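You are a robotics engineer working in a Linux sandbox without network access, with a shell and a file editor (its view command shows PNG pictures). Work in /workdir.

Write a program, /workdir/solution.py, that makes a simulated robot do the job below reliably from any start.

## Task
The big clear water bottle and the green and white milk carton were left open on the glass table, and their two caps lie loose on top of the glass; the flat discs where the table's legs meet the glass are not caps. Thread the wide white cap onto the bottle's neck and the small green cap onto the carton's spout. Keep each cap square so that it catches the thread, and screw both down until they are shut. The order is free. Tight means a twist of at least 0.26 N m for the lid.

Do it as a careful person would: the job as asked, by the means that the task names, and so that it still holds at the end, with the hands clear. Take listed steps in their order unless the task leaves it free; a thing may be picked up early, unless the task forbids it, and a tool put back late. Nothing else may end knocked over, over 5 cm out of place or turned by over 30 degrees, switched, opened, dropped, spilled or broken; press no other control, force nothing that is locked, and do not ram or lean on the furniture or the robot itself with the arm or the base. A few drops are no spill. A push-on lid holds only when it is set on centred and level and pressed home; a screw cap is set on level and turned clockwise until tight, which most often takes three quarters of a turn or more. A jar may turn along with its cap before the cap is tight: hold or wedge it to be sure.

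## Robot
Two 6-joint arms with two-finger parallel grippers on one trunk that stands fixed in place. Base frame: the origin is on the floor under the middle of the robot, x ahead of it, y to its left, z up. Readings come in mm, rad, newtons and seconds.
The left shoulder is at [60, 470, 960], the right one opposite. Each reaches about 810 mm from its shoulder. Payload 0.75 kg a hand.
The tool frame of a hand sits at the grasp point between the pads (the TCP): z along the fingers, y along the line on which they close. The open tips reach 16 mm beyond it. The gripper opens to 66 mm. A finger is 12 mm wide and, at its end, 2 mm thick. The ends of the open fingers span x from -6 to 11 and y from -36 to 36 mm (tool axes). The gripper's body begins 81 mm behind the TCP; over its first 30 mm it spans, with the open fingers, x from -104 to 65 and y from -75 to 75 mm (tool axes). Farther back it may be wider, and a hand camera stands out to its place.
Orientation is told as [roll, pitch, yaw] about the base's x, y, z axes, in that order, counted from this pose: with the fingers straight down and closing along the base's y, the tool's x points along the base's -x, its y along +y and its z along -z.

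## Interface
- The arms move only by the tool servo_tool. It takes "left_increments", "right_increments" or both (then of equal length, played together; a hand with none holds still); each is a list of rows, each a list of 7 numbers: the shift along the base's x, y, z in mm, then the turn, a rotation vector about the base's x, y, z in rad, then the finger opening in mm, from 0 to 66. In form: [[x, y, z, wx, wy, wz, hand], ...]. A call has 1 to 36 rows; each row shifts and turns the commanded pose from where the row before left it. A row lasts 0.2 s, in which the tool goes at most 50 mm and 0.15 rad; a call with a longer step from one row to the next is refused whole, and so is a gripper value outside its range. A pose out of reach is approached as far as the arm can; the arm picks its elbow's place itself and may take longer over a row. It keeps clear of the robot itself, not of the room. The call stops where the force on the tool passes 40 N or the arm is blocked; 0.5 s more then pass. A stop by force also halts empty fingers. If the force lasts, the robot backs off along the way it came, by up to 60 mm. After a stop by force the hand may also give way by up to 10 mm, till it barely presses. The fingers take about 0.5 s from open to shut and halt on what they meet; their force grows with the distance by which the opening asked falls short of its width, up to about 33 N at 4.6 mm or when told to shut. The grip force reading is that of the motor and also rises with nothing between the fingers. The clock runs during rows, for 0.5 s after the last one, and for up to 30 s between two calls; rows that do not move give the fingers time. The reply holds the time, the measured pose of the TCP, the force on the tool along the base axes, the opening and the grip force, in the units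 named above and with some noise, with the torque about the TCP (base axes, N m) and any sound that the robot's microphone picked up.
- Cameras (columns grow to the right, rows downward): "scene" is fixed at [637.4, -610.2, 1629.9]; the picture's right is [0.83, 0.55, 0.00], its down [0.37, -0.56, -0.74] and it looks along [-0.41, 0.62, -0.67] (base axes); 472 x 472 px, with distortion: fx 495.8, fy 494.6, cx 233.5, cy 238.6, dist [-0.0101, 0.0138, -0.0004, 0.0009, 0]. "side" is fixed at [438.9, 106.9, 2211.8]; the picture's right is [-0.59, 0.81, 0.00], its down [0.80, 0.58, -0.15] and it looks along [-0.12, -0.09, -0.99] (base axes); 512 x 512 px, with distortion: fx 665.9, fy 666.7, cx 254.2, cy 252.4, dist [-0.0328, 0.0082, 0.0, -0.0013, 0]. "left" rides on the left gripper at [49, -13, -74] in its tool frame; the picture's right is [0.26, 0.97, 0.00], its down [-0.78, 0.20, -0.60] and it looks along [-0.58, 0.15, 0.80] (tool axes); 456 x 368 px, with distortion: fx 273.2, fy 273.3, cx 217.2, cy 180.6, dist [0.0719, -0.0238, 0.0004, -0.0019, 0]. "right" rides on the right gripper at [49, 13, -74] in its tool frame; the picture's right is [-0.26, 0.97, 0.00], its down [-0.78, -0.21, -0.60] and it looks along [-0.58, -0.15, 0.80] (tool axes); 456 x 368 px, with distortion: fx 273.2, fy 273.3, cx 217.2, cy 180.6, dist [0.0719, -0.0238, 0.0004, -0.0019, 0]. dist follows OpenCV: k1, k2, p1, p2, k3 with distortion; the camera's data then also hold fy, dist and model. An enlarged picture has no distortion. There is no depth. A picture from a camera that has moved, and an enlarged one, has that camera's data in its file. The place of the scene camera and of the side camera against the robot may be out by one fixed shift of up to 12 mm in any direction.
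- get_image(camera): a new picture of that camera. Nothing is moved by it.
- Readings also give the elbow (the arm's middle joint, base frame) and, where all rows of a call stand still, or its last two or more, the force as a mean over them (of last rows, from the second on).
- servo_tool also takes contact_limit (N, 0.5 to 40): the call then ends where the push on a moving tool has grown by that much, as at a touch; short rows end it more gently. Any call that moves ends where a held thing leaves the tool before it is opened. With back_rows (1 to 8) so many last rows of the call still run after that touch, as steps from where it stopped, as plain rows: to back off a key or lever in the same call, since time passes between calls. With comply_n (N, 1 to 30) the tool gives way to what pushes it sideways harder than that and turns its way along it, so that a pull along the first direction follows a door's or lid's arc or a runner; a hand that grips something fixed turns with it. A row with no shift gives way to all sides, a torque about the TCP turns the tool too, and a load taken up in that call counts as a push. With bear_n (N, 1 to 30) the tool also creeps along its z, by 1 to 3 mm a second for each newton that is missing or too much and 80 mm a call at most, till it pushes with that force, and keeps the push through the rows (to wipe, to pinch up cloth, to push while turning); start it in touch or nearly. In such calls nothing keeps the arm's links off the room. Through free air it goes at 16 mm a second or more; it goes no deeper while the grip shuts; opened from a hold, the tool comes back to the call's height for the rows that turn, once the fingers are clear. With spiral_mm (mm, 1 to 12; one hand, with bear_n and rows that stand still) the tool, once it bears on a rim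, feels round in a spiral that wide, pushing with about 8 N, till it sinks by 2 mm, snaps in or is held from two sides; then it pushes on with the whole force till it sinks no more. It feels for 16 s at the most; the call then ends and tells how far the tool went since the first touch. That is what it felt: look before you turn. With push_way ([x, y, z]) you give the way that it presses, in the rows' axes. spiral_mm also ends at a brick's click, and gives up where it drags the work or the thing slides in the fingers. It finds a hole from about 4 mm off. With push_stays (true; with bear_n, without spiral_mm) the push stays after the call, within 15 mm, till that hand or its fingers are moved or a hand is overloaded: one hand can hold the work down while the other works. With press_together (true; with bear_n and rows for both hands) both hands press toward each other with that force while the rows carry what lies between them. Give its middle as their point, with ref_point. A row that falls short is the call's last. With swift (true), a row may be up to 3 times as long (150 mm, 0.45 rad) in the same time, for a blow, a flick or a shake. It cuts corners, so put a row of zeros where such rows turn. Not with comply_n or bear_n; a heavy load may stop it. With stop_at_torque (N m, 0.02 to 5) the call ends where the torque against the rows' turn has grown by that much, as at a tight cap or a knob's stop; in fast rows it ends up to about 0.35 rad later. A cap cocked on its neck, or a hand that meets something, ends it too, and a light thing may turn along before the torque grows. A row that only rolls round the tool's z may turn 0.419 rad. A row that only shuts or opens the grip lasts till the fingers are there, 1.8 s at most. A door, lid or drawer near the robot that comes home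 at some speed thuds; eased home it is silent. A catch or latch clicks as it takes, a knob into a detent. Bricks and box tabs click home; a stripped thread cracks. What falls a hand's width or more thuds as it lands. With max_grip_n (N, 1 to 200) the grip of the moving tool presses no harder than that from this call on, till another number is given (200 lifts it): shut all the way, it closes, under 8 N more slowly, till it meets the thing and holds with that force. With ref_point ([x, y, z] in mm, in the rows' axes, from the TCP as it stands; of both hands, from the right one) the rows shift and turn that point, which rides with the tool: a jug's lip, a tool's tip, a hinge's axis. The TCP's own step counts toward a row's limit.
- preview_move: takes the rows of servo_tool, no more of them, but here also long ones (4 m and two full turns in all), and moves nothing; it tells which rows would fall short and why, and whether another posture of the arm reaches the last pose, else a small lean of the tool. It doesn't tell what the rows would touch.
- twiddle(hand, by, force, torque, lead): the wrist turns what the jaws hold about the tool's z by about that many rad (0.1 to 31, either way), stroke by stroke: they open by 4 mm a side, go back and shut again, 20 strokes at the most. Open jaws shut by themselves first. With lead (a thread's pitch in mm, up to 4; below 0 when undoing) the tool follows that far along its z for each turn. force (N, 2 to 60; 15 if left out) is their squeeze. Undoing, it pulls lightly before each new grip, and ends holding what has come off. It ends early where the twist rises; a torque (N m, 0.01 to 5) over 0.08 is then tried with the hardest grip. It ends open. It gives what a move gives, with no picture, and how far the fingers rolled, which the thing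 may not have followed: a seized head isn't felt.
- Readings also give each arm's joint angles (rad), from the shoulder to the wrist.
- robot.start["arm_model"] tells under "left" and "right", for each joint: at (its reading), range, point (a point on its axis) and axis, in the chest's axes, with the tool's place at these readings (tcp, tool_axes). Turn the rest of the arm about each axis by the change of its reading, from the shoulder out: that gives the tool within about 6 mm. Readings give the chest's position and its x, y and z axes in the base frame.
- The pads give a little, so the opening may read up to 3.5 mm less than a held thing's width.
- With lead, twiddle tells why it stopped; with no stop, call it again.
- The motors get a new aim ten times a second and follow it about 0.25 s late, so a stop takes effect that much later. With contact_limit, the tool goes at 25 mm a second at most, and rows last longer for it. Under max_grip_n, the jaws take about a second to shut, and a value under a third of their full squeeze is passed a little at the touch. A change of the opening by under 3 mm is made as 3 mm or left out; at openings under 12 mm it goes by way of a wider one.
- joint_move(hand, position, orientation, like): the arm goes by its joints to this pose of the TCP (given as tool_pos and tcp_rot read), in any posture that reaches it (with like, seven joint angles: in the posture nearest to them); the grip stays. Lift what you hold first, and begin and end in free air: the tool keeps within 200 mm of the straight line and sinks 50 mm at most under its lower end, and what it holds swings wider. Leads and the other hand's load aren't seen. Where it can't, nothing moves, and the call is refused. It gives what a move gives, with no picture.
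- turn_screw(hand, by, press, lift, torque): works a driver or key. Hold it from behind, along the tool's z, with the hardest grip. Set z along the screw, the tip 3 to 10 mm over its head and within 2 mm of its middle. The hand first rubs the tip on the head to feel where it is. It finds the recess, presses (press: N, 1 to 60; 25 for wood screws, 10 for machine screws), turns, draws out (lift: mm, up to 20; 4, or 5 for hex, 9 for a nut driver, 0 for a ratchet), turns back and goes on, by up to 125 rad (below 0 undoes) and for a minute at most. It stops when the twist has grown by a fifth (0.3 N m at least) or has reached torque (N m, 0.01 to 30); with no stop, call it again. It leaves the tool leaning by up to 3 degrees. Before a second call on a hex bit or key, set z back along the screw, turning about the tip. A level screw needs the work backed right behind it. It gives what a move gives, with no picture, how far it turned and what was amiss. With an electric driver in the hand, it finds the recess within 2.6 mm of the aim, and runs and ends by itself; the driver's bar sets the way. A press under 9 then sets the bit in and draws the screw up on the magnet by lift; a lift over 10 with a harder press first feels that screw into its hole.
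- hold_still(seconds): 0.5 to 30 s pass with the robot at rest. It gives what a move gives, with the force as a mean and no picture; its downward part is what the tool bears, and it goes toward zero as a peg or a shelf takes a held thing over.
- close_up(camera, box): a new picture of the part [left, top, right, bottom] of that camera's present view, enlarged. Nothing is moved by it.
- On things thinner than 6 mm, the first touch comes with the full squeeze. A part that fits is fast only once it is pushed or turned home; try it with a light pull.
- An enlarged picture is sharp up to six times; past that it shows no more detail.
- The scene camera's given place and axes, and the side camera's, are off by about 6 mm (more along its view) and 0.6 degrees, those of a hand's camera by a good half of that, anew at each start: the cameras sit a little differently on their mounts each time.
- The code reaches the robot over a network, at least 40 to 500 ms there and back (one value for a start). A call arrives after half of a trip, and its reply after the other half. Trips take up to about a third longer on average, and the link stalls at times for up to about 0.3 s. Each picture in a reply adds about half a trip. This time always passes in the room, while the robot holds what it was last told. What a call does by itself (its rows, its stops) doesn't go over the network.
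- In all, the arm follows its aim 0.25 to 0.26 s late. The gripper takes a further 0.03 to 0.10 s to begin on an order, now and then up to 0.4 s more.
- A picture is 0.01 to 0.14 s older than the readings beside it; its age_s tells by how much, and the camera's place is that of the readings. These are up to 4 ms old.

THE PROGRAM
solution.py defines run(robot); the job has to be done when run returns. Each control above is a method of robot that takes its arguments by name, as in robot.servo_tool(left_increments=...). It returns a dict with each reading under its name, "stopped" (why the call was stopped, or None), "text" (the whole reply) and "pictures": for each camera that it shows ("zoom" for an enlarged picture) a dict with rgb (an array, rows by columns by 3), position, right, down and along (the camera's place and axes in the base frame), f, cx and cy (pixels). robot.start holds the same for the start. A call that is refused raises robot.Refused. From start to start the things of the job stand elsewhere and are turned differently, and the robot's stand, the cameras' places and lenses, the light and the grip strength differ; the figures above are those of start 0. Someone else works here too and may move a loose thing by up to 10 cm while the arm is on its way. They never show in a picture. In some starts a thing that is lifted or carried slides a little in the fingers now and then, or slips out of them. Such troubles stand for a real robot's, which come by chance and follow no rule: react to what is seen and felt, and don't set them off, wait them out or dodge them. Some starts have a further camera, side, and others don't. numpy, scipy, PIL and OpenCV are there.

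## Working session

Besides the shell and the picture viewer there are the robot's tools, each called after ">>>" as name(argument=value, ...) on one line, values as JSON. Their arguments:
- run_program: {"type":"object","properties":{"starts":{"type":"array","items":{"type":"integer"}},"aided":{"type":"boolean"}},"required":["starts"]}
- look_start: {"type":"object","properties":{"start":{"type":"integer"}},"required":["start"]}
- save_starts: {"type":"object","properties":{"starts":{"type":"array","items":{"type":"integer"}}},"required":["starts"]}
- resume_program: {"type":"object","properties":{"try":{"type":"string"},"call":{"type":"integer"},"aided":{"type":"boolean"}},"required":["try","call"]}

Start 0 reads:
time_s: 0.0
left_tool_pos: [294.6, 196.8, 1145.0]
left_tcp_rot: [0.007, 0.007, 0.0]
left_force: [-0.6, -0.9, 0.4]
left_moment: [-0.01, 0.0, 0.0]
left_width: 65.9
left_grasp_force: 0.1
left_joint angles: [0.86, 0.054, 0.0, 1.218, 0.002, 1.88, 0.859]
left_elbow: [109.0, 413.1, 1256.2]
right_tool_pos: [300.4, -470.2, 1158.5]
right_tcp_rot: [0.0, 0.005, 0.0]
right_force: [0.4, 0.7, 0.0]
right_moment: [0.01, 0.05, 0.04]
right_width: 65.9
right_grasp_force: 0.0
right_joint angles: [0.0, -0.337, 0.0, 1.583, 0.0, 1.901, -0.002]
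right_elbow: [17.1, -470.1, 1262.9]
chest position: [-0.0, 0.3, 959.9]
chest axes: [[1.0, 0.0, 0.0], [0.0, 1.0, 0.0], [0.0, 0.0, 1.0]]
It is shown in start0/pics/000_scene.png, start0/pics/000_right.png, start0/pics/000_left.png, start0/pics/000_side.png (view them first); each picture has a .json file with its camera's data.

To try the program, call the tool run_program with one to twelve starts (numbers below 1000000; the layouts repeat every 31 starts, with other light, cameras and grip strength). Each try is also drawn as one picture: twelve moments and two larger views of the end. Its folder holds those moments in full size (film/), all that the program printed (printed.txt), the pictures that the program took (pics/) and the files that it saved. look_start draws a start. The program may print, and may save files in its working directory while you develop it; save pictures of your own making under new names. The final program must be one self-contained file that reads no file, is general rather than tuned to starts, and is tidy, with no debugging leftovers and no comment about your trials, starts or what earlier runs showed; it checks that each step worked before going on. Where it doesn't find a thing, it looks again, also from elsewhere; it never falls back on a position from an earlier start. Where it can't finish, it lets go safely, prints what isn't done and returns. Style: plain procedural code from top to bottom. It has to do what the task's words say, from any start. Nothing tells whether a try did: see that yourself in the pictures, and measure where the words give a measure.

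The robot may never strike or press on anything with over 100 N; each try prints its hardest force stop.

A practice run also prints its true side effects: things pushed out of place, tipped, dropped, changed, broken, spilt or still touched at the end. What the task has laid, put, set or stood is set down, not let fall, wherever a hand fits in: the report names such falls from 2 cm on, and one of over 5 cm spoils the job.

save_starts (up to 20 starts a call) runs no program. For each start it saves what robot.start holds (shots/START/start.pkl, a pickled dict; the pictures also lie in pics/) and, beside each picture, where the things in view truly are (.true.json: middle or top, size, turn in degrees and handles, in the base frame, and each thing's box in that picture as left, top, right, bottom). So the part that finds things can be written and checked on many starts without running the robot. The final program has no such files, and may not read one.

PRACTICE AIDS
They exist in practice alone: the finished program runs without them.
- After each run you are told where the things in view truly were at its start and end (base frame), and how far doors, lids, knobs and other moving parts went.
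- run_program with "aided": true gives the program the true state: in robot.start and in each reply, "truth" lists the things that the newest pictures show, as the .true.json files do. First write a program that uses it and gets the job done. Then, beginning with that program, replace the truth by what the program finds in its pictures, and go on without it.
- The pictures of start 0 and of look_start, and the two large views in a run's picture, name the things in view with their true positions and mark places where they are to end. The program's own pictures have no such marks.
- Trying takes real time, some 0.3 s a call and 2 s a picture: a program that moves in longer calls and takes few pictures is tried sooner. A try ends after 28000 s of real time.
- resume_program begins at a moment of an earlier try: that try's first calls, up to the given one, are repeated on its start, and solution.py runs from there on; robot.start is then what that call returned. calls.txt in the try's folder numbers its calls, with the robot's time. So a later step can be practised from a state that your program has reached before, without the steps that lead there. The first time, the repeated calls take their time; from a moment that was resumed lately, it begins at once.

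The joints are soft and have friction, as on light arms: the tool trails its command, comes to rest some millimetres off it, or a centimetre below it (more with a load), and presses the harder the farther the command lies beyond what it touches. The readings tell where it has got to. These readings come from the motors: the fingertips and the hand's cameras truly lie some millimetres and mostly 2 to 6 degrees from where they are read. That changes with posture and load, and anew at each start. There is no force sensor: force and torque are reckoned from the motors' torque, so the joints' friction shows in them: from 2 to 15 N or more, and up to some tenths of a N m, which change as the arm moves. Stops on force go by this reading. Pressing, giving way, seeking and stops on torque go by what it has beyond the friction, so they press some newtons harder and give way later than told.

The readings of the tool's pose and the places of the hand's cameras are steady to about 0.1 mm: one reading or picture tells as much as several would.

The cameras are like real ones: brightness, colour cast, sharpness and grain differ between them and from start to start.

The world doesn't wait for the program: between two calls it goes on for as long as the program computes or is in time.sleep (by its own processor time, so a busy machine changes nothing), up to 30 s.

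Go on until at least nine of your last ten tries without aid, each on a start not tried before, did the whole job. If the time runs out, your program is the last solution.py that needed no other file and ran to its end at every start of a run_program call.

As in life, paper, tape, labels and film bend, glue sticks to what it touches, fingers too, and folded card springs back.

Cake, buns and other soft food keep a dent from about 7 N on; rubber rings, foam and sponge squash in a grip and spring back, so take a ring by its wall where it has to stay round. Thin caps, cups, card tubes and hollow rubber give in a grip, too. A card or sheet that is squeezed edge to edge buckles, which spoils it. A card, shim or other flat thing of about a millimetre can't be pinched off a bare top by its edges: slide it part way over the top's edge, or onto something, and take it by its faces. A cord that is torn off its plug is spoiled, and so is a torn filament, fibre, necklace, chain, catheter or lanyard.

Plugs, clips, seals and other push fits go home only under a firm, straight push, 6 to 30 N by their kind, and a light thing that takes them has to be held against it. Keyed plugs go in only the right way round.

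```bash
cd /workdir; ls -laR . | head -50; cat start0/pics/*.json; nproc; free -g; python3 -c "import cv2, scipy, numpy; print(cv2.__version__, scipy.__version__, numpy.__version__)"; pip list 2>/dev/null
```

```text
.:
total 16
drwxr-xr-x  4 agent agent 4096 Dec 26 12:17 .
drwxr-xr-x 22 root  root  4096 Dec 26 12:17 ..
drwxr-xr-x  2 agent agent 4096 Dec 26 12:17 pics
drwxr-xr-x  3 agent agent 4096 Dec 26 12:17 start0

./pics:
total 8
drwxr-xr-x 2 agent agent 4096 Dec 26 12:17 .
drwxr-xr-x 4 agent agent 4096 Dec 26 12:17 ..

./start0:
total 12
drwxr-xr-x 3 agent agent 4096 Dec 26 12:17 .
drwxr-xr-x 4 agent agent 4096 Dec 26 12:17 ..
drwxr-xr-x 2 agent agent 4096 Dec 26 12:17 pics

./start0/pics:
total 1060
drwxr-xr-x 2 agent agent   4096 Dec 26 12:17 .
drwxr-xr-x 3 agent agent   4096 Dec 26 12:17 ..
-rw-r--r-- 1 agent agent    272 Jan  1  1970 000_left.json
-rw-r--r-- 1 agent agent 252159 Jan  1  1970 000_left.png
-rw-r--r-- 1 agent agent    277 Jan  1  1970 000_right.json
-rw-r--r-- 1 agent agent 226626 Jan  1  1970 000_right.png
-rw-r--r-- 1 agent agent    275 Jan  1  1970 000_scene.json
-rw-r--r-- 1 agent agent 253957 Jan  1  1970 000_scene.png
-rw-r--r-- 1 agent agent    272 Jan  1  1970 000_side.json
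-rw-r--r-- 1 agent agent 318906 Jan  1  1970 000_side.png
{"position": [246.3, 184.3, 1218.6], "right": [-0.254, 0.9671, 0.0102], "down": [0.7803, 0.1988, 0.593], "along": [0.5715, 0.1586, -0.8051], "f": 273.2, "cx": 217.2, "cy": 180.6, "fy": 273.3, "dist": [0.0719, -0.0238, 0.0004, -0.0019, 0], "model": "radial", "age_s": 0.13}{"position": [251.8, -456.7, 1232.5], "right": [0.2562, 0.9666, 0.0005], "down": [0.7793, -0.2068, 0.5915], "along": [0.5719, -0.1512, -0.8063], "f": 273.2, "cx": 217.2, "cy": 180.6, "fy": 273.3, "dist": [0.0719, -0.0238, 0.0004, -0.0019, 0], "model": "radial", "age_s": 0.126}{"position": [637.4, -610.2, 1629.9], "right": [0.8341, 0.5517, 0.0], "down": [0.3709, -0.5608, -0.7402], "along": [-0.4083, 0.6174, -0.6724], "f": 495.8, "cx": 233.5, "cy": 238.6, "fy": 494.6, "dist": [-0.0101, 0.0138, -0.0004, 0.0009, 0], "model": "radial", "age_s": 0.114}{"position": [438.9, 106.9, 2211.8], "right": [-0.5904, 0.8071, 0.0], "down": [0.7985, 0.5841, -0.1453], "along": [-0.1173, -0.0858, -0.9894], "f": 665.9, "cx": 254.2, "cy": 252.4, "fy": 666.7, "dist": [-0.0328, 0.0082, 0.0, -0.0013, 0], "model": "radial", "age_s": 0.114}2
               total        used        free      shared  buff/cache   available
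Mem:               3           0           3           0           0           3
Swap:              0           0           0
4.12.0 1.16.1 2.3.5
```

View /workdir/start0/pics/000_scene.png

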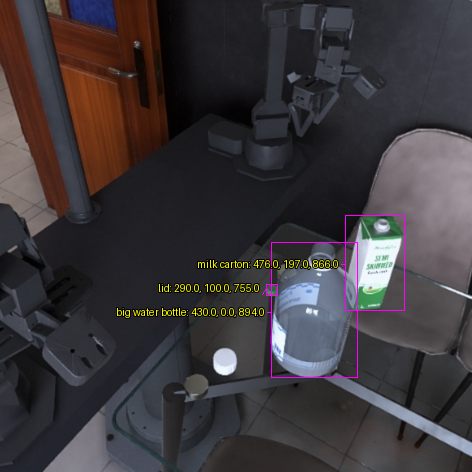

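View /workdir/start0/pics/000_right.png

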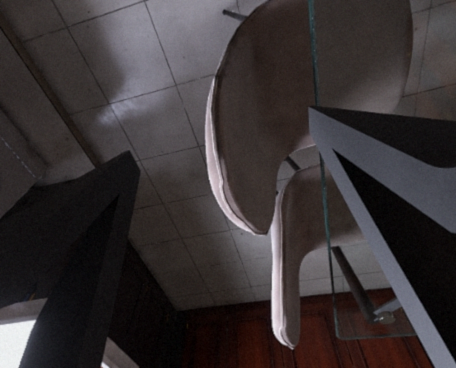

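View /workdir/start0/pics/000_left.png

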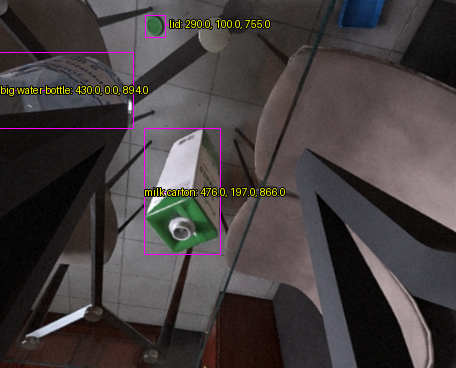

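View /workdir/start0/pics/000_side.png

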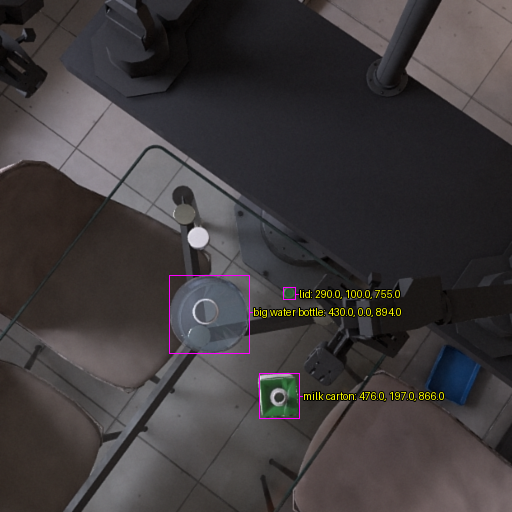

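>>> save_starts(starts=[0,1,2,3,4,5,6,7,8,9,10,11,12,13,14,15,16,17,18,19])

```text
shots/0: start.pkl, pics/000_scene.true.json, pics/000_right.true.json, pics/000_left.true.json, pics/000_side.true.json
shots/1: start.pkl, pics/000_scene.true.json, pics/000_right.true.json, pics/000_left.true.json, pics/000_side.true.json
shots/2: start.pkl, pics/000_scene.true.json, pics/000_right.true.json, pics/000_left.true.json
shots/3: start.pkl, pics/000_scene.true.json, pics/000_right.true.json, pics/000_left.true.json, pics/000_side.true.json
shots/4: start.pkl, pics/000_scene.true.json, pics/000_right.true.json, pics/000_left.true.json, pics/000_side.true.json
shots/5: start.pkl, pics/000_scene.true.json, pics/000_right.true.json, pics/000_left.true.json
shots/6: start.pkl, pics/000_scene.true.json, pics/000_right.true.json, pics/000_left.true.json, pics/000_side.true.json
shots/7: start.pkl, pics/000_scene.true.json, pics/000_right.true.json, pics/000_left.true.json, pics/000_side.true.json
shots/8: start.pkl, pics/000_scene.true.json, pics/000_right.true.json, pics/000_left.true.json
shots/9: start.pkl, pics/000_scene.true.json, pics/000_right.true.json, pics/000_left.true.json, pics/000_side.true.json
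shots/10: start.pkl, pics/000_scene.true.json, pics/000_right.true.json, pics/000_left.true.json
shots/11: start.pkl, pics/000_scene.true.json, pics/000_right.true.json, pics/000_left.true.json, pics/000_side.true.json
shots/12: start.pkl, pics/000_scene.true.json, pics/000_right.true.json, pics/000_left.true.json, pics/000_side.true.json
shots/13: start.pkl, pics/000_scene.true.json, pics/000_right.true.json, pics/000_left.true.json
shots/14: start.pkl, pics/000_scene.true.json, pics/000_right.true.json, pics/000_left.true.json, pics/000_side.true.json
shots/15: start.pkl, pics/000_scene.true.json, pics/000_right.true.json, pics/000_left.true.json, pics/000_side.true.json
shots/16: start.pkl, pics/000_scene.true.json, pics/000_right.true.json, pics/000_left.true.json
shots/17: start.pkl, pics/000_scene.true.json, pics/000_right.true.json, pics/000_left.true.json
shots/18: start.pkl, pics/000_scene.true.json, pics/000_right.true.json, pics/000_left.true.json, pics/000_side.true.json
shots/19: start.pkl, pics/000_scene.true.json, pics/000_right.true.json, pics/000_left.true.json
```

```bash
cd /workdir; ls -R shots/0; for f in shots/0/pics/*.true.json; do echo $f; cat $f; echo; done; python3 -c "
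import pickle, pprint
s=pickle.load(open('shots/0/start.pkl','rb'))
for k,v in s.items():
    if k=='pictures':
        for c,p in v.items():
            print(c,{kk:(vv if kk!='rgb' else vv.shape) for kk,vv in p.items()})
    else:
        print(k); pprint.pprint(v,width=200,compact=True)
"
```

```text
shots/0:
pics
start.pkl

shots/0/pics:
000_left.json
000_left.png
000_left.true.json
000_right.json
000_right.png
000_right.true.json
000_scene.json
000_scene.png
000_scene.true.json
000_side.json
000_side.png
000_side.true.json
shots/0/pics/000_left.true.json
{"time_s": 0.0, "things": [{"name": "big water bottle", "centre": [430.0, 0.0, 894.0], "size": [149.0, 149.0, 288.0], "yaw": -90.0, "tilt": 0, "foot_top_z": [750.0, 1038.0], "box": [-28, 52, 133, 128]}, {"name": "milk carton", "centre": [476.0, 197.0, 866.0], "size": [69.0, 69.0, 233.0], "yaw": 40.0, "tilt": 0, "foot_top_z": [750.0, 983.0], "box": [144, 128, 220, 254]}, {"name": "lid", "centre": [290.0, 100.0, 755.0], "size": [27.0, 27.0, 11.0], "yaw": -90.0, "tilt": 0, "foot_top_z": [750.0, 761.0], "box": [145, 15, 165, 37]}]}
shots/0/pics/000_right.true.json
{"time_s": 0.0, "things": [{"name": "big water bottle", "centre": [430.0, 0.0, 894.0], "size": [149.0, 149.0, 288.0], "yaw": -90.0, "tilt": 0, "foot_top_z": [750.0, 1038.0]}, {"name": "milk carton", "centre": [476.0, 197.0, 866.0], "size": [69.0, 69.0, 233.0], "yaw": 40.0, "tilt": 0, "foot_top_z": [750.0, 983.0]}, {"name": "lid", "centre": [290.0, 100.0, 755.0], "size": [27.0, 27.0, 11.0], "yaw": -90.0, "tilt": 0, "foot_top_z": [750.0, 761.0]}]}
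shots/0/pics/000_scene.true.json
{"time_s": 0.0, "things": [{"name": "big water bottle", "centre": [430.0, 0.0, 894.0], "size": [149.0, 149.0, 288.0], "yaw": -90.0, "tilt": 0, "foot_top_z": [750.0, 1038.0], "box": [271, 243, 357, 377]}, {"name": "milk carton", "centre": [476.0, 197.0, 866.0], "size": [69.0, 69.0, 233.0], "yaw": 40.0, "tilt": 0, "foot_top_z": [750.0, 983.0], "box": [345, 215, 404, 310]}, {"name": "lid", "centre": [290.0, 100.0, 755.0], "size": [27.0, 27.0, 11.0], "yaw": -90.0, "tilt": 0, "foot_top_z": [750.0, 761.0], "box": [266, 284, 277, 295]}]}
shots/0/pics/000_side.true.json
{"time_s": 0.0, "things": [{"name": "big water bottle", "centre": [430.0, 0.0, 894.0], "size": [149.0, 149.0, 288.0], "yaw": -90.0, "tilt": 0, "foot_top_z": [750.0, 1038.0], "box": [169, 275, 249, 353]}, {"name": "milk carton", "centre": [476.0, 197.0, 866.0], "size": [69.0, 69.0, 233.0], "yaw": 40.0, "tilt": 0, "foot_top_z": [750.0, 983.0], "box": [259, 373, 299, 418]}, {"name": "lid", "centre": [290.0, 100.0, 755.0], "size": [27.0, 27.0, 11.0], "yaw": -90.0, "tilt": 0, "foot_top_z": [750.0, 761.0], "box": [283, 287, 295, 299]}]}
stopped
None
text
('time_s: 0.0\n'
 'left_tool_pos: [294.6, 196.8, 1145.0]\n'
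 'left_tcp_rot: [0.007, 0.007, 0.0]\n'
 'left_force: [-0.6, -0.9, 0.4]\n'
 'left_moment: [-0.01, 0.0, 0.0]\n'
 'left_width: 65.9\n'
 'left_grasp_force: 0.1\n'
 'left_joint angles: [0.86, 0.054, 0.0, 1.218, 0.002, 1.88, 0.859]\n'
 'left_elbow: [109.0, 413.1, 1256.2]\n'
 'right_tool_pos: [300.4, -470.2, 1158.5]\n'
 'right_tcp_rot: [0.0, 0.005, 0.0]\n'
 'right_force: [0.4, 0.7, 0.0]\n'
 'right_moment: [0.01, 0.05, 0.04]\n'
 'right_width: 65.9\n'
 'right_grasp_force: 0.0\n'
 'right_joint angles: [0.0, -0.337, 0.0, 1.583, 0.0, 1.901, -0.002]\n'
 'right_elbow: [17.1, -470.1, 1262.9]\n'
 'chest position: [-0.0, 0.3, 959.9]\n'
 'chest axes: [[1.0, 0.0, 0.0], [0.0, 1.0, 0.0], [0.0, 0.0, 1.0]]')
time_s
0.0
left_tool_pos
[294.6, 196.8, 1145.0]
left_tcp_rot
[0.007, 0.007, 0.0]
left_force
[-0.6, -0.9, 0.4]
left_moment
[-0.01, 0.0, 0.0]
left_width
65.9
left_grasp_force
0.1
left_joint angles
[0.86, 0.054, 0.0, 1.218, 0.002, 1.88, 0.859]
left_elbow
[109.0, 413.1, 1256.2]
right_tool_pos
[300.4, -470.2, 1158.5]
right_tcp_rot
[0.0, 0.005, 0.0]
right_force
[0.4, 0.7, 0.0]
right_moment
[0.01, 0.05, 0.04]
right_width
65.9
right_grasp_force
0.0
right_joint angles
[0.0, -0.337, 0.0, 1.583, 0.0, 1.901, -0.002]
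right_elbow
[17.1, -470.1, 1262.9]
chest position
[-0.0, 0.3, 959.9]
chest axes
[[1.0, 0.0, 0.0], [0.0, 1.0, 0.0], [0.0, 0.0, 1.0]]
scene {'position': array([ 637.4, -610.2, 1629.9]), 'right': array([0.8341, 0.5517, 0.    ]), 'down': array([ 0.3709, -0.5608, -0.7402]), 'along': array([-0.4083,  0.6174, -0.6724]), 'f': 495.8, 'cx': 233.5, 'cy': 238.6, 'fy': 494.6, 'dist': array([-0.0101,  0.0138, -0.0004,  0.0009,  0.    ]), 'model': 'radial', 'age_s': 0.114, 'rgb': (472, 472, 3)}
right {'position': array([ 251.8, -456.7, 1232.5]), 'right': array([2.562e-01, 9.666e-01, 5.000e-04]), 'down': array([ 0.7793, -0.2068,  0.5915]), 'along': array([ 0.5719, -0.1512, -0.8063]), 'f': 273.2, 'cx': 217.2, 'cy': 180.6, 'fy': 273.3, 'dist': array([ 0.0719, -0.0238,  0.0004, -0.0019,  0.    ]), 'model': 'radial', 'age_s': 0.126, 'rgb': (368, 456, 3)}
left {'position': array([ 246.3,  184.3, 1218.6]), 'right': array([-0.254 ,  0.9671,  0.0102]), 'down': array([0.7803, 0.1988, 0.593 ]), 'along': array([ 0.5715,  0.1586, -0.8051]), 'f': 273.2, 'cx': 217.2, 'cy': 180.6, 'fy': 273.3, 'dist': array([ 0.0719, -0.0238,  0.0004, -0.0019,  0.    ]), 'model': 'radial', 'age_s': 0.13, 'rgb': (368, 456, 3)}
side {'position': array([ 438.9,  106.9, 2211.8]), 'right': array([-0.5904,  0.8071,  0.    ]), 'down': array([ 0.7985,  0.5841, -0.1453]), 'along': array([-0.1173, -0.0858, -0.9894]), 'f': 665.9, 'cx': 254.2, 'cy': 252.4, 'fy': 666.7, 'dist': array([-0.0328,  0.0082,  0.    , -0.0013,  0.    ]), 'model': 'radial', 'age_s': 0.114, 'rgb': (512, 512, 3)}
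arm_model
{'left': {'at': [0.86045, 0.05341, 0.0, 1.21859, 0.00122, 1.88007, 0.8594],
          'axis': [[0.0, 0.0, -1.0], [0.7582, 0.6521, 0.0], [0.0, 0.0, 0.0], [0.7582, 0.6521, 0.0], [-0.6232, 0.7245, -0.2945], [0.7584, 0.6518, -0.0012], [0.0077, -0.0071, 0.9999]],
          'point': [[60.0, 470.0, -48.0], [60.0, 470.0, 0.0], [60.0, 470.0, 0.0], [109.2, 412.8, 296.4], [233.8, 267.9, 355.3], [296.2, 195.4, 384.7], [295.4, 196.2, 280.0]],
          'range': [[-3.05433, 3.05433], [-1.81514, 1.22173], [0.0, 0.0], [0.03491, 3.10669], [-3.05433, 3.05433], [-1.8326, 2.19911], [-3.05433, 3.05433]],
          'slides': [False, False, False, False, False, False, False],
          'tcp': [294.7, 196.8, 185.0],
          'tool_axes': [[-1.0, 0.0007, 0.0069], [0.0008, 1.0, 0.0071], [-0.0069, 0.0071, -1.0]]},
 'right': {'at': [-0.00087, -0.33598, 0.0, 1.58354, 0.0007, 1.90084, -0.00227],
           'axis': [[0.0, 0.0, 1.0], [0.0008, 1.0, 0.0], [0.0, 0.0, 0.0], [0.0008, 1.0, 0.0], [0.9482, -0.0008, 0.3176], [0.0006, 1.0, 0.0007], [-0.0068, 0.0007, -1.0]],
           'point': [[60.0, -470.0, -48.1], [60.0, -470.0, 0.0], [60.0, -470.0, 0.0], [17.3, -470.0, 302.9], [206.9, -470.1, 366.4], [301.8, -470.2, 398.1], [301.1, -470.1, 293.4]],
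           'range': [[-3.05433, 3.05433], [-1.81514, 1.22173], [0.0, 0.0], [0.03491, 3.10669], [-3.05433, 3.05433], [-1.8326, 2.19911], [-3.05433, 3.05433]],
           'slides': [False, False, False, False, False, False, False],
           'tcp': [300.5, -470.1, 198.4],
           'tool_axes': [[-1.0, -0.0009, 0.006], [-0.0008, 1.0, 0.0007], [-0.006, 0.0007, -1.0]]}}
```

>>> save_starts(starts=[20,21,22,23,24,25,26,27,28,29,30,31,32,33,34,35,36,37,38,39])

```text
shots/20: start.pkl, pics/000_scene.true.json, pics/000_right.true.json, pics/000_left.true.json, pics/000_side.true.json
shots/21: start.pkl, pics/000_scene.true.json, pics/000_right.true.json, pics/000_left.true.json
shots/22: start.pkl, pics/000_scene.true.json, pics/000_right.true.json, pics/000_left.true.json, pics/000_side.true.json
shots/23: start.pkl, pics/000_scene.true.json, pics/000_right.true.json, pics/000_left.true.json, pics/000_side.true.json
shots/24: start.pkl, pics/000_scene.true.json, pics/000_right.true.json, pics/000_left.true.json, pics/000_side.true.json
shots/25: start.pkl, pics/000_scene.true.json, pics/000_right.true.json, pics/000_left.true.json, pics/000_side.true.json
shots/26: start.pkl, pics/000_scene.true.json, pics/000_right.true.json, pics/000_left.true.json, pics/000_side.true.json
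shots/27: start.pkl, pics/000_scene.true.json, pics/000_right.true.json, pics/000_left.true.json
shots/28: start.pkl, pics/000_scene.true.json, pics/000_right.true.json, pics/000_left.true.json
shots/29: start.pkl, pics/000_scene.true.json, pics/000_right.true.json, pics/000_left.true.json
shots/30: start.pkl, pics/000_scene.true.json, pics/000_right.true.json, pics/000_left.true.json, pics/000_side.true.json
shots/31: start.pkl, pics/000_scene.true.json, pics/000_right.true.json, pics/000_left.true.json
shots/32: start.pkl, pics/000_scene.true.json, pics/000_right.true.json, pics/000_left.true.json
shots/33: start.pkl, pics/000_scene.true.json, pics/000_right.true.json, pics/000_left.true.json, pics/000_side.true.json
shots/34: start.pkl, pics/000_scene.true.json, pics/000_right.true.json, pics/000_left.true.json, pics/000_side.true.json
shots/35: start.pkl, pics/000_scene.true.json, pics/000_right.true.json, pics/000_left.true.json, pics/000_side.true.json
shots/36: start.pkl, pics/000_scene.true.json, pics/000_right.true.json, pics/000_left.true.json
shots/37: start.pkl, pics/000_scene.true.json, pics/000_right.true.json, pics/000_left.true.json
shots/38: start.pkl, pics/000_scene.true.json, pics/000_right.true.json, pics/000_left.true.json
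shots/39: start.pkl, pics/000_scene.true.json, pics/000_right.true.json, pics/000_left.true.json, pics/000_side.true.json
```

```bash
cd /workdir; cat > tab.py <<'E'
import pickle, json, glob, numpy as np, os
for i in sorted(int(d) for d in os.listdir('shots')):
    s=pickle.load(open(f'shots/{i}/start.pkl','rb'))
    t=json.load(open(f'shots/{i}/pics/000_scene.true.json'))
    print(i, 'side' in s['pictures'], s['chest position'], s['left_tool_pos'], s['right_tool_pos'], s['arm_model']['left']['point'][1], s['pictures']['scene']['position'], s['pictures']['scene']['rgb'].shape, s['pictures']['left']['rgb'].shape, s['pictures']['left']['f'])
    for th in t['things']:
        print('     ', th['name'], th['centre'], th['size'], th['yaw'], th['foot_top_z'])
E
python3 tab.py
```

```text
0 True [-0.0, 0.3, 959.9] [294.6, 196.8, 1145.0] [300.4, -470.2, 1158.5] [60.0, 470.0, 0.0] [ 637.4 -610.2 1629.9] (472, 472, 3) (368, 456, 3) 273.2
      big water bottle [430.0, 0.0, 894.0] [149.0, 149.0, 288.0] -90.0 [750.0, 1038.0]
      milk carton [476.0, 197.0, 866.0] [69.0, 69.0, 233.0] 40.0 [750.0, 983.0]
      lid [290.0, 100.0, 755.0] [27.0, 27.0, 11.0] -90.0 [750.0, 761.0]
1 True [0.0, 0.1, 960.1] [311.4, 170.6, 1144.1] [268.6, -110.2, 1144.6] [60.0, 470.0, 0.0] [ -72.4  358.8 1587.6] (472, 472, 3) (368, 456, 3) 273.2
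      big water bottle [430.0, -50.0, 894.0] [149.0, 149.0, 288.0] -90.0 [750.0, 1038.0]
      milk carton [480.0, 134.0, 866.0] [69.0, 69.0, 233.0] 97.0 [750.0, 983.0]
      lid [310.0, -180.0, 764.0] [46.0, 46.0, 28.0] -90.0 [750.0, 778.0]
      lid [290.0, 50.0, 755.0] [27.0, 27.0, 11.0] -90.0 [750.0, 761.0]
2 False [0.0, -0.1, 959.8] [316.1, 273.8, 1166.3] [300.4, -470.0, 1158.0] [60.0, 470.0, 0.0] [ 493.5   67.4 1828.4] (472, 472, 3) (368, 456, 3) 273.2
      big water bottle [430.0, 50.0, 894.0] [149.0, 149.0, 288.0] -90.0 [750.0, 1038.0]
      milk carton [383.0, 202.0, 866.0] [69.0, 69.0, 233.0] 17.0 [750.0, 983.0]
      lid [290.0, 150.0, 755.0] [27.0, 27.0, 11.0] -90.0 [750.0, 761.0]
3 True [-0.1, 0.0, 959.9] [258.6, 131.1, 1144.7] [275.7, -91.9, 1144.3] [60.0, 470.0, 0.0] [ 582.6 -389.8 1569.3] (472, 472, 3) (368, 456, 3) 273.2
      big water bottle [430.0, 0.0, 894.0] [149.0, 149.0, 288.0] -90.0 [750.0, 1038.0]
      milk carton [467.0, 146.0, 866.0] [69.0, 69.0, 233.0] -35.0 [750.0, 983.0]
      lid [310.0, -130.0, 764.0] [46.0, 46.0, 28.0] -90.0 [750.0, 778.0]
      lid [290.0, 100.0, 755.0] [27.0, 27.0, 11.0] -90.0 [750.0, 761.0]
4 True [-0.2, -0.1, 960.1] [272.2, 227.3, 1182.0] [282.2, -67.9, 1143.0] [60.0, 470.0, 0.0] [ 381.  -516.8 1501.6] (472, 472, 3) (368, 456, 3) 273.2
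      big water bottle [430.0, 50.0, 894.0] [149.0, 149.0, 288.0] -90.0 [750.0, 1038.0]
      milk carton [477.0, 213.0, 866.0] [69.0, 69.0, 233.0] -48.0 [750.0, 983.0]
      lid [310.0, -80.0, 764.0] [46.0, 46.0, 28.0] -90.0 [750.0, 778.0]
      lid [290.0, 150.0, 755.0] [27.0, 27.0, 11.0] -90.0 [750.0, 761.0]
5 False [-0.0, 0.0, 959.8] [306.6, 178.2, 1144.4] [300.1, -470.2, 1158.0] [60.0, 470.0, 0.0] [ 487.8  -63.2 1847.6] (472, 472, 3) (368, 456, 3) 273.2
      big water bottle [480.0, 0.0, 894.0] [149.0, 149.0, 288.0] -90.0 [750.0, 1038.0]
      milk carton [331.0, 195.0, 866.0] [69.0, 69.0, 233.0] 5.0 [750.0, 983.0]
      lid [340.0, 100.0, 755.0] [27.0, 27.0, 11.0] -90.0 [750.0, 761.0]
6 True [0.2, -0.1, 959.9] [305.7, 286.3, 1145.3] [300.5, -470.5, 1158.1] [60.0, 470.0, 0.0] [-300.   341.2 1464. ] (472, 472, 3) (368, 456, 3) 273.2
      big water bottle [462.0, 80.0, 894.0] [149.0, 149.0, 288.0] -178.0 [750.0, 1038.0]
      milk carton [436.0, 249.0, 866.0] [69.0, 69.0, 233.0] 18.0 [750.0, 983.0]
      lid [290.0, 100.0, 755.0] [27.0, 27.0, 11.0] -90.0 [750.0, 761.0]
7 True [-0.1, 0.0, 960.1] [308.8, 173.7, 1166.9] [278.3, -81.0, 1144.1] [60.0, 470.0, 0.0] [ 769.5  184.6 1540.1] (472, 472, 3) (368, 456, 3) 273.2
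      big water bottle [430.0, -50.0, 894.0] [149.0, 149.0, 288.0] -90.0 [750.0, 1038.0]
      milk carton [432.0, 155.0, 866.0] [69.0, 69.0, 233.0] -180.0 [750.0, 983.0]
      lid [310.0, -180.0, 764.0] [46.0, 46.0, 28.0] -90.0 [750.0, 778.0]
      lid [290.0, 50.0, 755.0] [27.0, 27.0, 11.0] -90.0 [750.0, 761.0]
8 False [0.1, -0.1, 959.8] [255.7, 137.0, 1145.1] [276.0, -90.5, 1144.1] [60.0, 470.0, 0.0] [ 406.8 -105.1 1765.9] (472, 472, 3) (368, 456, 3) 273.2
      big water bottle [430.0, -50.0, 894.0] [149.0, 149.0, 288.0] -90.0 [750.0, 1038.0]
      milk carton [317.0, 179.0, 866.0] [69.0, 69.0, 233.0] 152.0 [750.0, 983.0]
      lid [310.0, -180.0, 764.0] [46.0, 46.0, 28.0] -90.0 [750.0, 778.0]
      lid [290.0, 50.0, 755.0] [27.0, 27.0, 11.0] -90.0 [750.0, 761.0]
9 True [0.0, 0.1, 960.0] [277.5, 220.4, 1144.7] [282.4, -68.1, 1143.7] [60.0, 470.0, 0.0] [-150.4  478.6 1490. ] (472, 472, 3) (368, 456, 3) 273.2
      big water bottle [430.0, 0.0, 894.0] [149.0, 149.0, 288.0] -90.0 [750.0, 1038.0]
      milk carton [343.0, 236.0, 866.0] [69.0, 69.0, 233.0] 23.0 [750.0, 983.0]
      lid [310.0, -130.0, 764.0] [46.0, 46.0, 28.0] -90.0 [750.0, 778.0]
      lid [290.0, 100.0, 755.0] [27.0, 27.0, 11.0] -90.0 [750.0, 761.0]
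10 False [0.1, -0.0, 960.0] [286.9, 208.5, 1145.0] [300.8, -469.8, 1158.4] [60.0, 470.0, 0.0] [ 350.3  -47.5 1884.8] (472, 472, 3) (368, 456, 3) 273.2
      big water bottle [430.0, 0.0, 894.0] [149.0, 149.0, 288.0] -90.0 [750.0, 1038.0]
      milk carton [316.0, 261.0, 866.0] [69.0, 69.0, 233.0] 23.0 [750.0, 983.0]
      lid [290.0, 100.0, 755.0] [27.0, 27.0, 11.0] -90.0 [750.0, 761.0]
11 True [0.1, 0.1, 959.8] [297.3, 193.6, 1144.7] [279.9, -77.8, 1143.4] [60.0, 470.0, 0.0] [ 835.9  -96.8 1495.1] (472, 472, 3) (368, 456, 3) 273.2
      big water bottle [430.0, 0.0, 894.0] [149.0, 149.0, 288.0] -90.0 [750.0, 1038.0]
      milk carton [382.0, 186.0, 866.0] [69.0, 69.0, 233.0] 58.0 [750.0, 983.0]
      lid [310.0, -130.0, 764.0] [46.0, 46.0, 28.0] -90.0 [750.0, 778.0]
      lid [290.0, 100.0, 755.0] [27.0, 27.0, 11.0] -90.0 [750.0, 761.0]
12 True [0.2, 0.1, 960.1] [307.6, 283.8, 1145.5] [300.1, -470.3, 1158.6] [60.0, 470.0, 0.0] [  63.7 -554.5 1754. ] (472, 472, 3) (368, 456, 3) 273.2
      big water bottle [430.0, 50.0, 894.0] [149.0, 149.0, 288.0] -90.0 [750.0, 1038.0]
      milk carton [525.0, 255.0, 866.0] [69.0, 69.0, 233.0] 171.0 [750.0, 983.0]
      lid [290.0, 150.0, 755.0] [27.0, 27.0, 11.0] -90.0 [750.0, 761.0]
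13 False [0.0, 0.1, 960.0] [266.0, 116.8, 1144.7] [275.5, -91.7, 1144.0] [60.0, 470.0, 0.0] [ 387.8   20.5 2142.9] (472, 472, 3) (368, 456, 3) 273.2
      big water bottle [430.0, -50.0, 894.0] [149.0, 149.0, 288.0] -90.0 [750.0, 1038.0]
      milk carton [442.0, 211.0, 866.0] [69.0, 69.0, 233.0] 167.0 [750.0, 983.0]
      lid [310.0, -180.0, 764.0] [46.0, 46.0, 28.0] -90.0 [750.0, 778.0]
      lid [290.0, 50.0, 755.0] [27.0, 27.0, 11.0] -90.0 [750.0, 761.0]
14 True [0.0, -0.1, 959.9] [267.4, 233.6, 1172.2] [300.3, -470.5, 1158.2] [60.0, 470.0, 0.0] [-165.1  186.5 1685. ] (472, 472, 3) (368, 456, 3) 273.2
      big water bottle [430.0, 0.0, 894.0] [149.0, 149.0, 288.0] -90.0 [750.0, 1038.0]
      milk carton [303.0, 242.0, 866.0] [69.0, 69.0, 233.0] -179.0 [750.0, 983.0]
      lid [290.0, 100.0, 755.0] [27.0, 27.0, 11.0] -90.0 [750.0, 761.0]
15 True [-0.0, 0.1, 960.0] [278.2, 219.7, 1145.5] [278.1, -82.9, 1144.1] [60.0, 470.0, 0.0] [ 531.7  656.4 1481.1] (472, 472, 3) (368, 456, 3) 273.2
      big water bottle [430.0, 0.0, 894.0] [149.0, 149.0, 288.0] -90.0 [750.0, 1038.0]
      milk carton [510.0, 250.0, 866.0] [69.0, 69.0, 233.0] -143.0 [750.0, 983.0]
      lid [310.0, -130.0, 764.0] [46.0, 46.0, 28.0] -90.0 [750.0, 778.0]
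      lid [290.0, 100.0, 755.0] [27.0, 27.0, 11.0] -90.0 [750.0, 761.0]
16 False [0.0, -0.0, 960.0] [294.4, 197.5, 1145.3] [279.1, -80.4, 1143.6] [60.0, 470.0, 0.0] [ 371.8  -59.9 1786.8] (472, 472, 3) (368, 456, 3) 273.2
      big water bottle [430.0, 0.0, 894.0] [149.0, 149.0, 288.0] -90.0 [750.0, 1038.0]
      milk carton [330.0, 234.0, 866.0] [69.0, 69.0, 233.0] 130.0 [750.0, 983.0]
      lid [310.0, -130.0, 764.0] [46.0, 46.0, 28.0] -90.0 [750.0, 778.0]
      lid [290.0, 100.0, 755.0] [27.0, 27.0, 11.0] -90.0 [750.0, 761.0]
17 False [-0.2, -0.2, 960.1] [309.7, 173.9, 1144.9] [278.6, -81.9, 1143.8] [60.0, 470.0, 0.0] [ 478.3  -92.5 2112.5] (472, 472, 3) (368, 456, 3) 273.2
      big water bottle [430.0, 0.0, 894.0] [149.0, 149.0, 288.0] -90.0 [750.0, 1038.0]
      milk carton [474.0, 165.0, 866.0] [69.0, 69.0, 233.0] -163.0 [750.0, 983.0]
      lid [310.0, -130.0, 764.0] [46.0, 46.0, 28.0] -90.0 [750.0, 778.0]
      lid [290.0, 100.0, 755.0] [27.0, 27.0, 11.0] -90.0 [750.0, 761.0]
18 True [-0.0, 0.1, 960.0] [291.7, 201.8, 1144.6] [300.1, -470.2, 1158.7] [60.0, 470.0, 0.0] [-634.7  468.6 2180.6] (472, 472, 3) (368, 456, 3) 273.2
      big water bottle [448.0, 51.0, 894.0] [149.0, 149.0, 288.0] 85.0 [750.0, 1038.0]
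      milk carton [387.0, 217.0, 866.0] [69.0, 69.0, 233.0] -148.0 [750.0, 983.0]
      lid [290.0, 50.0, 755.0] [27.0, 27.0, 11.0] -90.0 [750.0, 761.0]
19 False [0.1, -0.0, 960.1] [312.9, 278.3, 1145.4] [300.8, -470.1, 1157.9] [60.0, 470.0, 0.0] [ 362.2  209.9 1811.8] (472, 472, 3) (368, 456, 3) 273.2
      big water bottle [430.0, 50.0, 894.0] [149.0, 149.0, 288.0] -90.0 [750.0, 1038.0]
      milk carton [382.0, 208.0, 866.0] [69.0, 69.0, 233.0] 76.0 [750.0, 983.0]
      lid [290.0, 150.0, 755.0] [27.0, 27.0, 11.0] -90.0 [750.0, 761.0]
20 True [-0.0, 0.1, 960.0] [284.7, 211.1, 1145.0] [300.7, -470.4, 1158.0] [60.0, 470.0, 0.0] [-112.    16.7 1500.6] (472, 472, 3) (368, 456, 3) 273.2
      big water bottle [430.0, 50.0, 894.0] [149.0, 149.0, 288.0] -90.0 [750.0, 1038.0]
      milk carton [494.0, 248.0, 866.0] [69.0, 69.0, 233.0] -39.0 [750.0, 983.0]
      lid [290.0, 150.0, 755.0] [27.0, 27.0, 11.0] -90.0 [750.0, 761.0]
21 False [-0.1, 0.0, 960.0] [256.1, 136.8, 1144.2] [300.3, -470.3, 1158.0] [60.0, 470.0, 0.0] [ 406.1  -77.2 2213.4] (472, 472, 3) (368, 456, 3) 273.2
      big water bottle [430.0, 0.0, 894.0] [149.0, 149.0, 288.0] -90.0 [750.0, 1038.0]
      milk carton [407.0, 207.0, 866.0] [69.0, 69.0, 233.0] 43.0 [750.0, 983.0]
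      lid [290.0, 100.0, 755.0] [27.0, 27.0, 11.0] -90.0 [750.0, 761.0]
22 True [0.0, -0.1, 959.9] [295.1, 196.3, 1176.5] [282.4, -68.2, 1144.1] [60.0, 470.0, 0.0] [-121.1  370.4 1603.7] (472, 472, 3) (368, 456, 3) 273.2
      big water bottle [430.0, 0.0, 894.0] [149.0, 149.0, 288.0] -90.0 [750.0, 1038.0]
      milk carton [358.0, 242.0, 866.0] [69.0, 69.0, 233.0] -118.0 [750.0, 983.0]
      lid [310.0, -130.0, 764.0] [46.0, 46.0, 28.0] -90.0 [750.0, 778.0]
      lid [290.0, 100.0, 755.0] [27.0, 27.0, 11.0] -90.0 [750.0, 761.0]
23 True [0.0, -0.1, 959.8] [262.8, 123.2, 1144.8] [282.8, -65.6, 1143.7] [60.0, 470.0, 0.0] [ 368.4  504.2 1573.9] (472, 472, 3) (368, 456, 3) 273.2
      big water bottle [430.0, 0.0, 894.0] [149.0, 149.0, 288.0] -90.0 [750.0, 1038.0]
      milk carton [437.0, 160.0, 866.0] [69.0, 69.0, 233.0] -141.0 [750.0, 983.0]
      lid [310.0, -130.0, 764.0] [46.0, 46.0, 28.0] -90.0 [750.0, 778.0]
      lid [290.0, 100.0, 755.0] [27.0, 27.0, 11.0] -90.0 [750.0, 761.0]
24 True [0.0, 0.1, 959.9] [308.3, 174.6, 1144.6] [300.4, -470.2, 1158.4] [60.0, 470.0, 0.0] [ 768.6 -141.6 1712.5] (472, 472, 3) (368, 456, 3) 273.2
      big water bottle [430.0, 0.0, 894.0] [149.0, 149.0, 288.0] -90.0 [750.0, 1038.0]
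      milk carton [329.0, 243.0, 866.0] [69.0, 69.0, 233.0] -156.0 [750.0, 983.0]
      lid [290.0, 100.0, 755.0] [27.0, 27.0, 11.0] -90.0 [750.0, 761.0]
25 True [0.4, 0.2, 960.1] [295.6, 196.1, 1145.6] [300.7, -470.5, 1158.5] [60.0, 470.0, 0.0] [ 902.2   18.6 1579.1] (472, 472, 3) (368, 456, 3) 273.2
      big water bottle [430.0, 0.0, 894.0] [149.0, 149.0, 288.0] -90.0 [750.0, 1038.0]
      milk carton [322.0, 238.0, 866.0] [69.0, 69.0, 233.0] 45.0 [750.0, 983.0]
      lid [290.0, 100.0, 755.0] [27.0, 27.0, 11.0] -90.0 [750.0, 761.0]
26 True [0.1, -0.0, 960.0] [303.8, 183.2, 1168.9] [274.4, -95.0, 1143.7] [60.0, 470.0, 0.0] [-155.7  458.3 1421.1] (472, 472, 3) (368, 456, 3) 273.2
      big water bottle [430.0, 0.0, 894.0] [149.0, 149.0, 288.0] -90.0 [750.0, 1038.0]
      milk carton [372.0, 165.0, 866.0] [69.0, 69.0, 233.0] 76.0 [750.0, 983.0]
      lid [310.0, -130.0, 764.0] [46.0, 46.0, 28.0] -90.0 [750.0, 778.0]
      lid [290.0, 100.0, 755.0] [27.0, 27.0, 11.0] -90.0 [750.0, 761.0]
27 False [-0.0, -0.1, 960.0] [295.8, 195.7, 1145.1] [283.4, -65.5, 1143.8] [60.0, 470.0, 0.0] [ 487.2  -22.1 2096.6] (472, 472, 3) (368, 456, 3) 273.2
      big water bottle [430.0, 0.0, 894.0] [149.0, 149.0, 288.0] -90.0 [750.0, 1038.0]
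      milk carton [444.0, 128.0, 866.0] [69.0, 69.0, 233.0] 10.0 [750.0, 983.0]
      lid [310.0, -130.0, 764.0] [46.0, 46.0, 28.0] -90.0 [750.0, 778.0]
      lid [290.0, 100.0, 755.0] [27.0, 27.0, 11.0] -90.0 [750.0, 761.0]
28 False [0.0, 0.1, 960.0] [305.1, 180.8, 1145.0] [282.2, -67.3, 1143.9] [60.0, 470.0, 0.0] [ 359.4   -9.9 2126.4] (472, 472, 3) (368, 456, 3) 273.2
      big water bottle [430.0, 0.0, 894.0] [149.0, 149.0, 288.0] -90.0 [750.0, 1038.0]
      milk carton [418.0, 193.0, 866.0] [69.0, 69.0, 233.0] 111.0 [750.0, 983.0]
      lid [310.0, -130.0, 764.0] [46.0, 46.0, 28.0] -90.0 [750.0, 778.0]
      lid [290.0, 100.0, 755.0] [27.0, 27.0, 11.0] -90.0 [750.0, 761.0]
29 False [-0.1, 0.0, 960.0] [307.7, 284.1, 1145.5] [300.6, -469.9, 1158.4] [60.0, 470.0, 0.0] [ 537.9  225.3 2160.9] (472, 472, 3) (368, 456, 3) 273.2
      big water bottle [491.0, 150.0, 894.0] [149.0, 149.0, 288.0] 160.0 [750.0, 1038.0]
      milk carton [332.0, 225.0, 866.0] [69.0, 69.0, 233.0] 150.0 [750.0, 983.0]
      lid [290.0, 150.0, 755.0] [27.0, 27.0, 11.0] -90.0 [750.0, 761.0]
30 True [-0.1, 0.1, 960.1] [304.5, 181.7, 1145.2] [268.9, -109.3, 1144.7] [60.0, 470.0, 0.0] [-116.7   13.7 1492.4] (472, 472, 3) (368, 456, 3) 273.2
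      big water bottle [430.0, -50.0, 894.0] [149.0, 149.0, 288.0] -90.0 [750.0, 1038.0]
      milk carton [409.0, 188.0, 866.0] [69.0, 69.0, 233.0] -47.0 [750.0, 983.0]
      lid [310.0, -180.0, 764.0] [46.0, 46.0, 28.0] -90.0 [750.0, 778.0]
      lid [290.0, 50.0, 755.0] [27.0, 27.0, 11.0] -90.0 [750.0, 761.0]
31 False [-0.0, 0.2, 960.0] [260.3, 127.8, 1144.4] [279.4, -78.0, 1144.0] [60.0, 470.0, 0.0] [ 334.6  -42.6 2139.8] (472, 472, 3) (368, 456, 3) 273.2
      big water bottle [430.0, 0.0, 894.0] [149.0, 149.0, 288.0] -90.0 [750.0, 1038.0]
      milk carton [476.0, 197.0, 866.0] [69.0, 69.0, 233.0] 40.0 [750.0, 983.0]
      lid [310.0, -130.0, 764.0] [46.0, 46.0, 28.0] -90.0 [750.0, 778.0]
      lid [290.0, 100.0, 755.0] [27.0, 27.0, 11.0] -90.0 [750.0, 761.0]
32 False [-0.1, -0.1, 960.0] [269.1, 109.3, 1143.9] [270.1, -106.8, 1145.0] [60.0, 470.0, 0.0] [ 354.8  -30.3 2137.9] (472, 472, 3) (368, 456, 3) 273.2
      big water bottle [430.0, -50.0, 894.0] [149.0, 149.0, 288.0] -90.0 [750.0, 1038.0]
      milk carton [480.0, 134.0, 866.0] [69.0, 69.0, 233.0] 98.0 [750.0, 983.0]
      lid [310.0, -180.0, 764.0] [46.0, 46.0, 28.0] -90.0 [750.0, 778.0]
      lid [290.0, 50.0, 755.0] [27.0, 27.0, 11.0] -90.0 [750.0, 761.0]
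33 True [0.0, -0.0, 960.0] [283.3, 213.1, 1174.1] [300.5, -469.8, 1157.9] [60.0, 470.0, 0.0] [-362.7  408.2 1869.7] (472, 472, 3) (368, 456, 3) 273.2
      big water bottle [430.0, 50.0, 894.0] [149.0, 149.0, 288.0] -90.0 [750.0, 1038.0]
      milk carton [383.0, 202.0, 866.0] [69.0, 69.0, 233.0] 17.0 [750.0, 983.0]
      lid [290.0, 150.0, 755.0] [27.0, 27.0, 11.0] -90.0 [750.0, 761.0]
34 True [-0.1, 0.1, 960.0] [310.1, 171.0, 1144.5] [282.4, -68.6, 1143.7] [60.0, 470.0, 0.0] [-113.4   -6.  1496.1] (472, 472, 3) (368, 456, 3) 273.2
      big water bottle [430.0, 0.0, 894.0] [149.0, 149.0, 288.0] -90.0 [750.0, 1038.0]
      milk carton [467.0, 146.0, 866.0] [69.0, 69.0, 233.0] -35.0 [750.0, 983.0]
      lid [310.0, -130.0, 764.0] [46.0, 46.0, 28.0] -90.0 [750.0, 778.0]
      lid [290.0, 100.0, 755.0] [27.0, 27.0, 11.0] -90.0 [750.0, 761.0]
35 True [-0.0, 0.1, 959.9] [273.8, 225.3, 1145.5] [283.1, -64.9, 1143.5] [60.0, 470.0, 0.0] [-124.    22.9 1485.4] (472, 472, 3) (368, 456, 3) 273.2
      big water bottle [430.0, 50.0, 894.0] [149.0, 149.0, 288.0] -90.0 [750.0, 1038.0]
      milk carton [477.0, 213.0, 866.0] [69.0, 69.0, 233.0] -48.0 [750.0, 983.0]
      lid [310.0, -80.0, 764.0] [46.0, 46.0, 28.0] -90.0 [750.0, 778.0]
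      lid [290.0, 150.0, 755.0] [27.0, 27.0, 11.0] -90.0 [750.0, 761.0]
36 False [-0.0, 0.0, 960.1] [256.3, 136.3, 1144.5] [273.4, -98.0, 1144.2] [60.0, 470.0, 0.0] [ 529.7   56.5 1748.9] (472, 472, 3) (368, 456, 3) 273.2
      big water bottle [480.0, 0.0, 894.0] [149.0, 149.0, 288.0] -90.0 [750.0, 1038.0]
      milk carton [331.0, 195.0, 866.0] [69.0, 69.0, 233.0] 5.0 [750.0, 983.0]
      lid [360.0, -130.0, 764.0] [46.0, 46.0, 28.0] -90.0 [750.0, 778.0]
      lid [340.0, 100.0, 755.0] [27.0, 27.0, 11.0] -90.0 [750.0, 761.0]
37 False [0.0, 0.1, 960.1] [276.4, 222.8, 1144.9] [283.9, -62.8, 1143.2] [60.0, 470.0, 0.0] [ 492.6  148.5 1786.2] (472, 472, 3) (368, 456, 3) 273.2
      big water bottle [462.0, 80.0, 894.0] [149.0, 149.0, 288.0] -179.0 [750.0, 1038.0]
      milk carton [436.0, 249.0, 866.0] [69.0, 69.0, 233.0] 18.0 [750.0, 983.0]
      lid [310.0, -130.0, 764.0] [46.0, 46.0, 28.0] -90.0 [750.0, 778.0]
      lid [290.0, 100.0, 755.0] [27.0, 27.0, 11.0] -90.0 [750.0, 761.0]
38 False [0.0, 0.1, 960.1] [263.6, 121.4, 1144.8] [270.1, -104.7, 1144.6] [60.0, 470.0, 0.0] [ 351.6  -26.9 2120.3] (472, 472, 3) (368, 456, 3) 273.2
      big water bottle [430.0, -50.0, 894.0] [149.0, 149.0, 288.0] -90.0 [750.0, 1038.0]
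      milk carton [432.0, 155.0, 866.0] [69.0, 69.0, 233.0] -180.0 [750.0, 983.0]
      lid [310.0, -180.0, 764.0] [46.0, 46.0, 28.0] -90.0 [750.0, 778.0]
      lid [290.0, 50.0, 755.0] [27.0, 27.0, 11.0] -90.0 [750.0, 761.0]
39 True [0.1, -0.0, 959.9] [311.0, 169.4, 1144.9] [267.6, -113.5, 1144.8] [60.0, 470.0, 0.0] [ 908.5   81.1 1414.8] (472, 472, 3) (368, 456, 3) 273.2
      big water bottle [430.0, -50.0, 894.0] [149.0, 149.0, 288.0] -90.0 [750.0, 1038.0]
      milk carton [317.0, 179.0, 866.0] [69.0, 69.0, 233.0] 152.0 [750.0, 983.0]
      lid [310.0, -180.0, 764.0] [46.0, 46.0, 28.0] -90.0 [750.0, 778.0]
      lid [290.0, 50.0, 755.0] [27.0, 27.0, 11.0] -90.0 [750.0, 761.0]
```

```bash
cd /workdir; mkdir -p v; cat > sheet.py <<'E'
import sys, pickle, numpy as np, cv2
def sheet(ims, cols, path, scale=1.0):
    h=max(i.shape[0] for i in ims); w=max(i.shape[1] for i in ims)
    rows=(len(ims)+cols-1)//cols
    S=np.zeros((rows*h,cols*w,3),np.uint8)
    for k,i in enumerate(ims):
        r,c=divmod(k,cols); S[r*h:r*h+i.shape[0],c*w:c*w+i.shape[1]]=i
    if scale!=1: S=cv2.resize(S,None,fx=scale,fy=scale,interpolation=cv2.INTER_AREA if scale<1 else cv2.INTER_CUBIC)
    cv2.imwrite(path,S[...,::-1])
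if __name__=='__main__':
    cam=sys.argv[1]; a,b=int(sys.argv[2]),int(sys.argv[3])
    ims=[]
    for i in range(a,b):
        s=pickle.load(open(f'shots/{i}/start.pkl','rb'))
        if cam in s['pictures']:
            im=s['pictures'][cam]['rgb'].copy()
            cv2.putText(im,str(i),(5,20),0,0.7,(255,255,0),2)
            ims.append(im)
    sheet(ims,4,f'v/{cam}_{a}.png')
E
python3 sheet.py scene 0 12; python3 sheet.py scene 12 24; python3 sheet.py left 0 12;python3 sheet.py right 0 12
```

```text
(no output)
```

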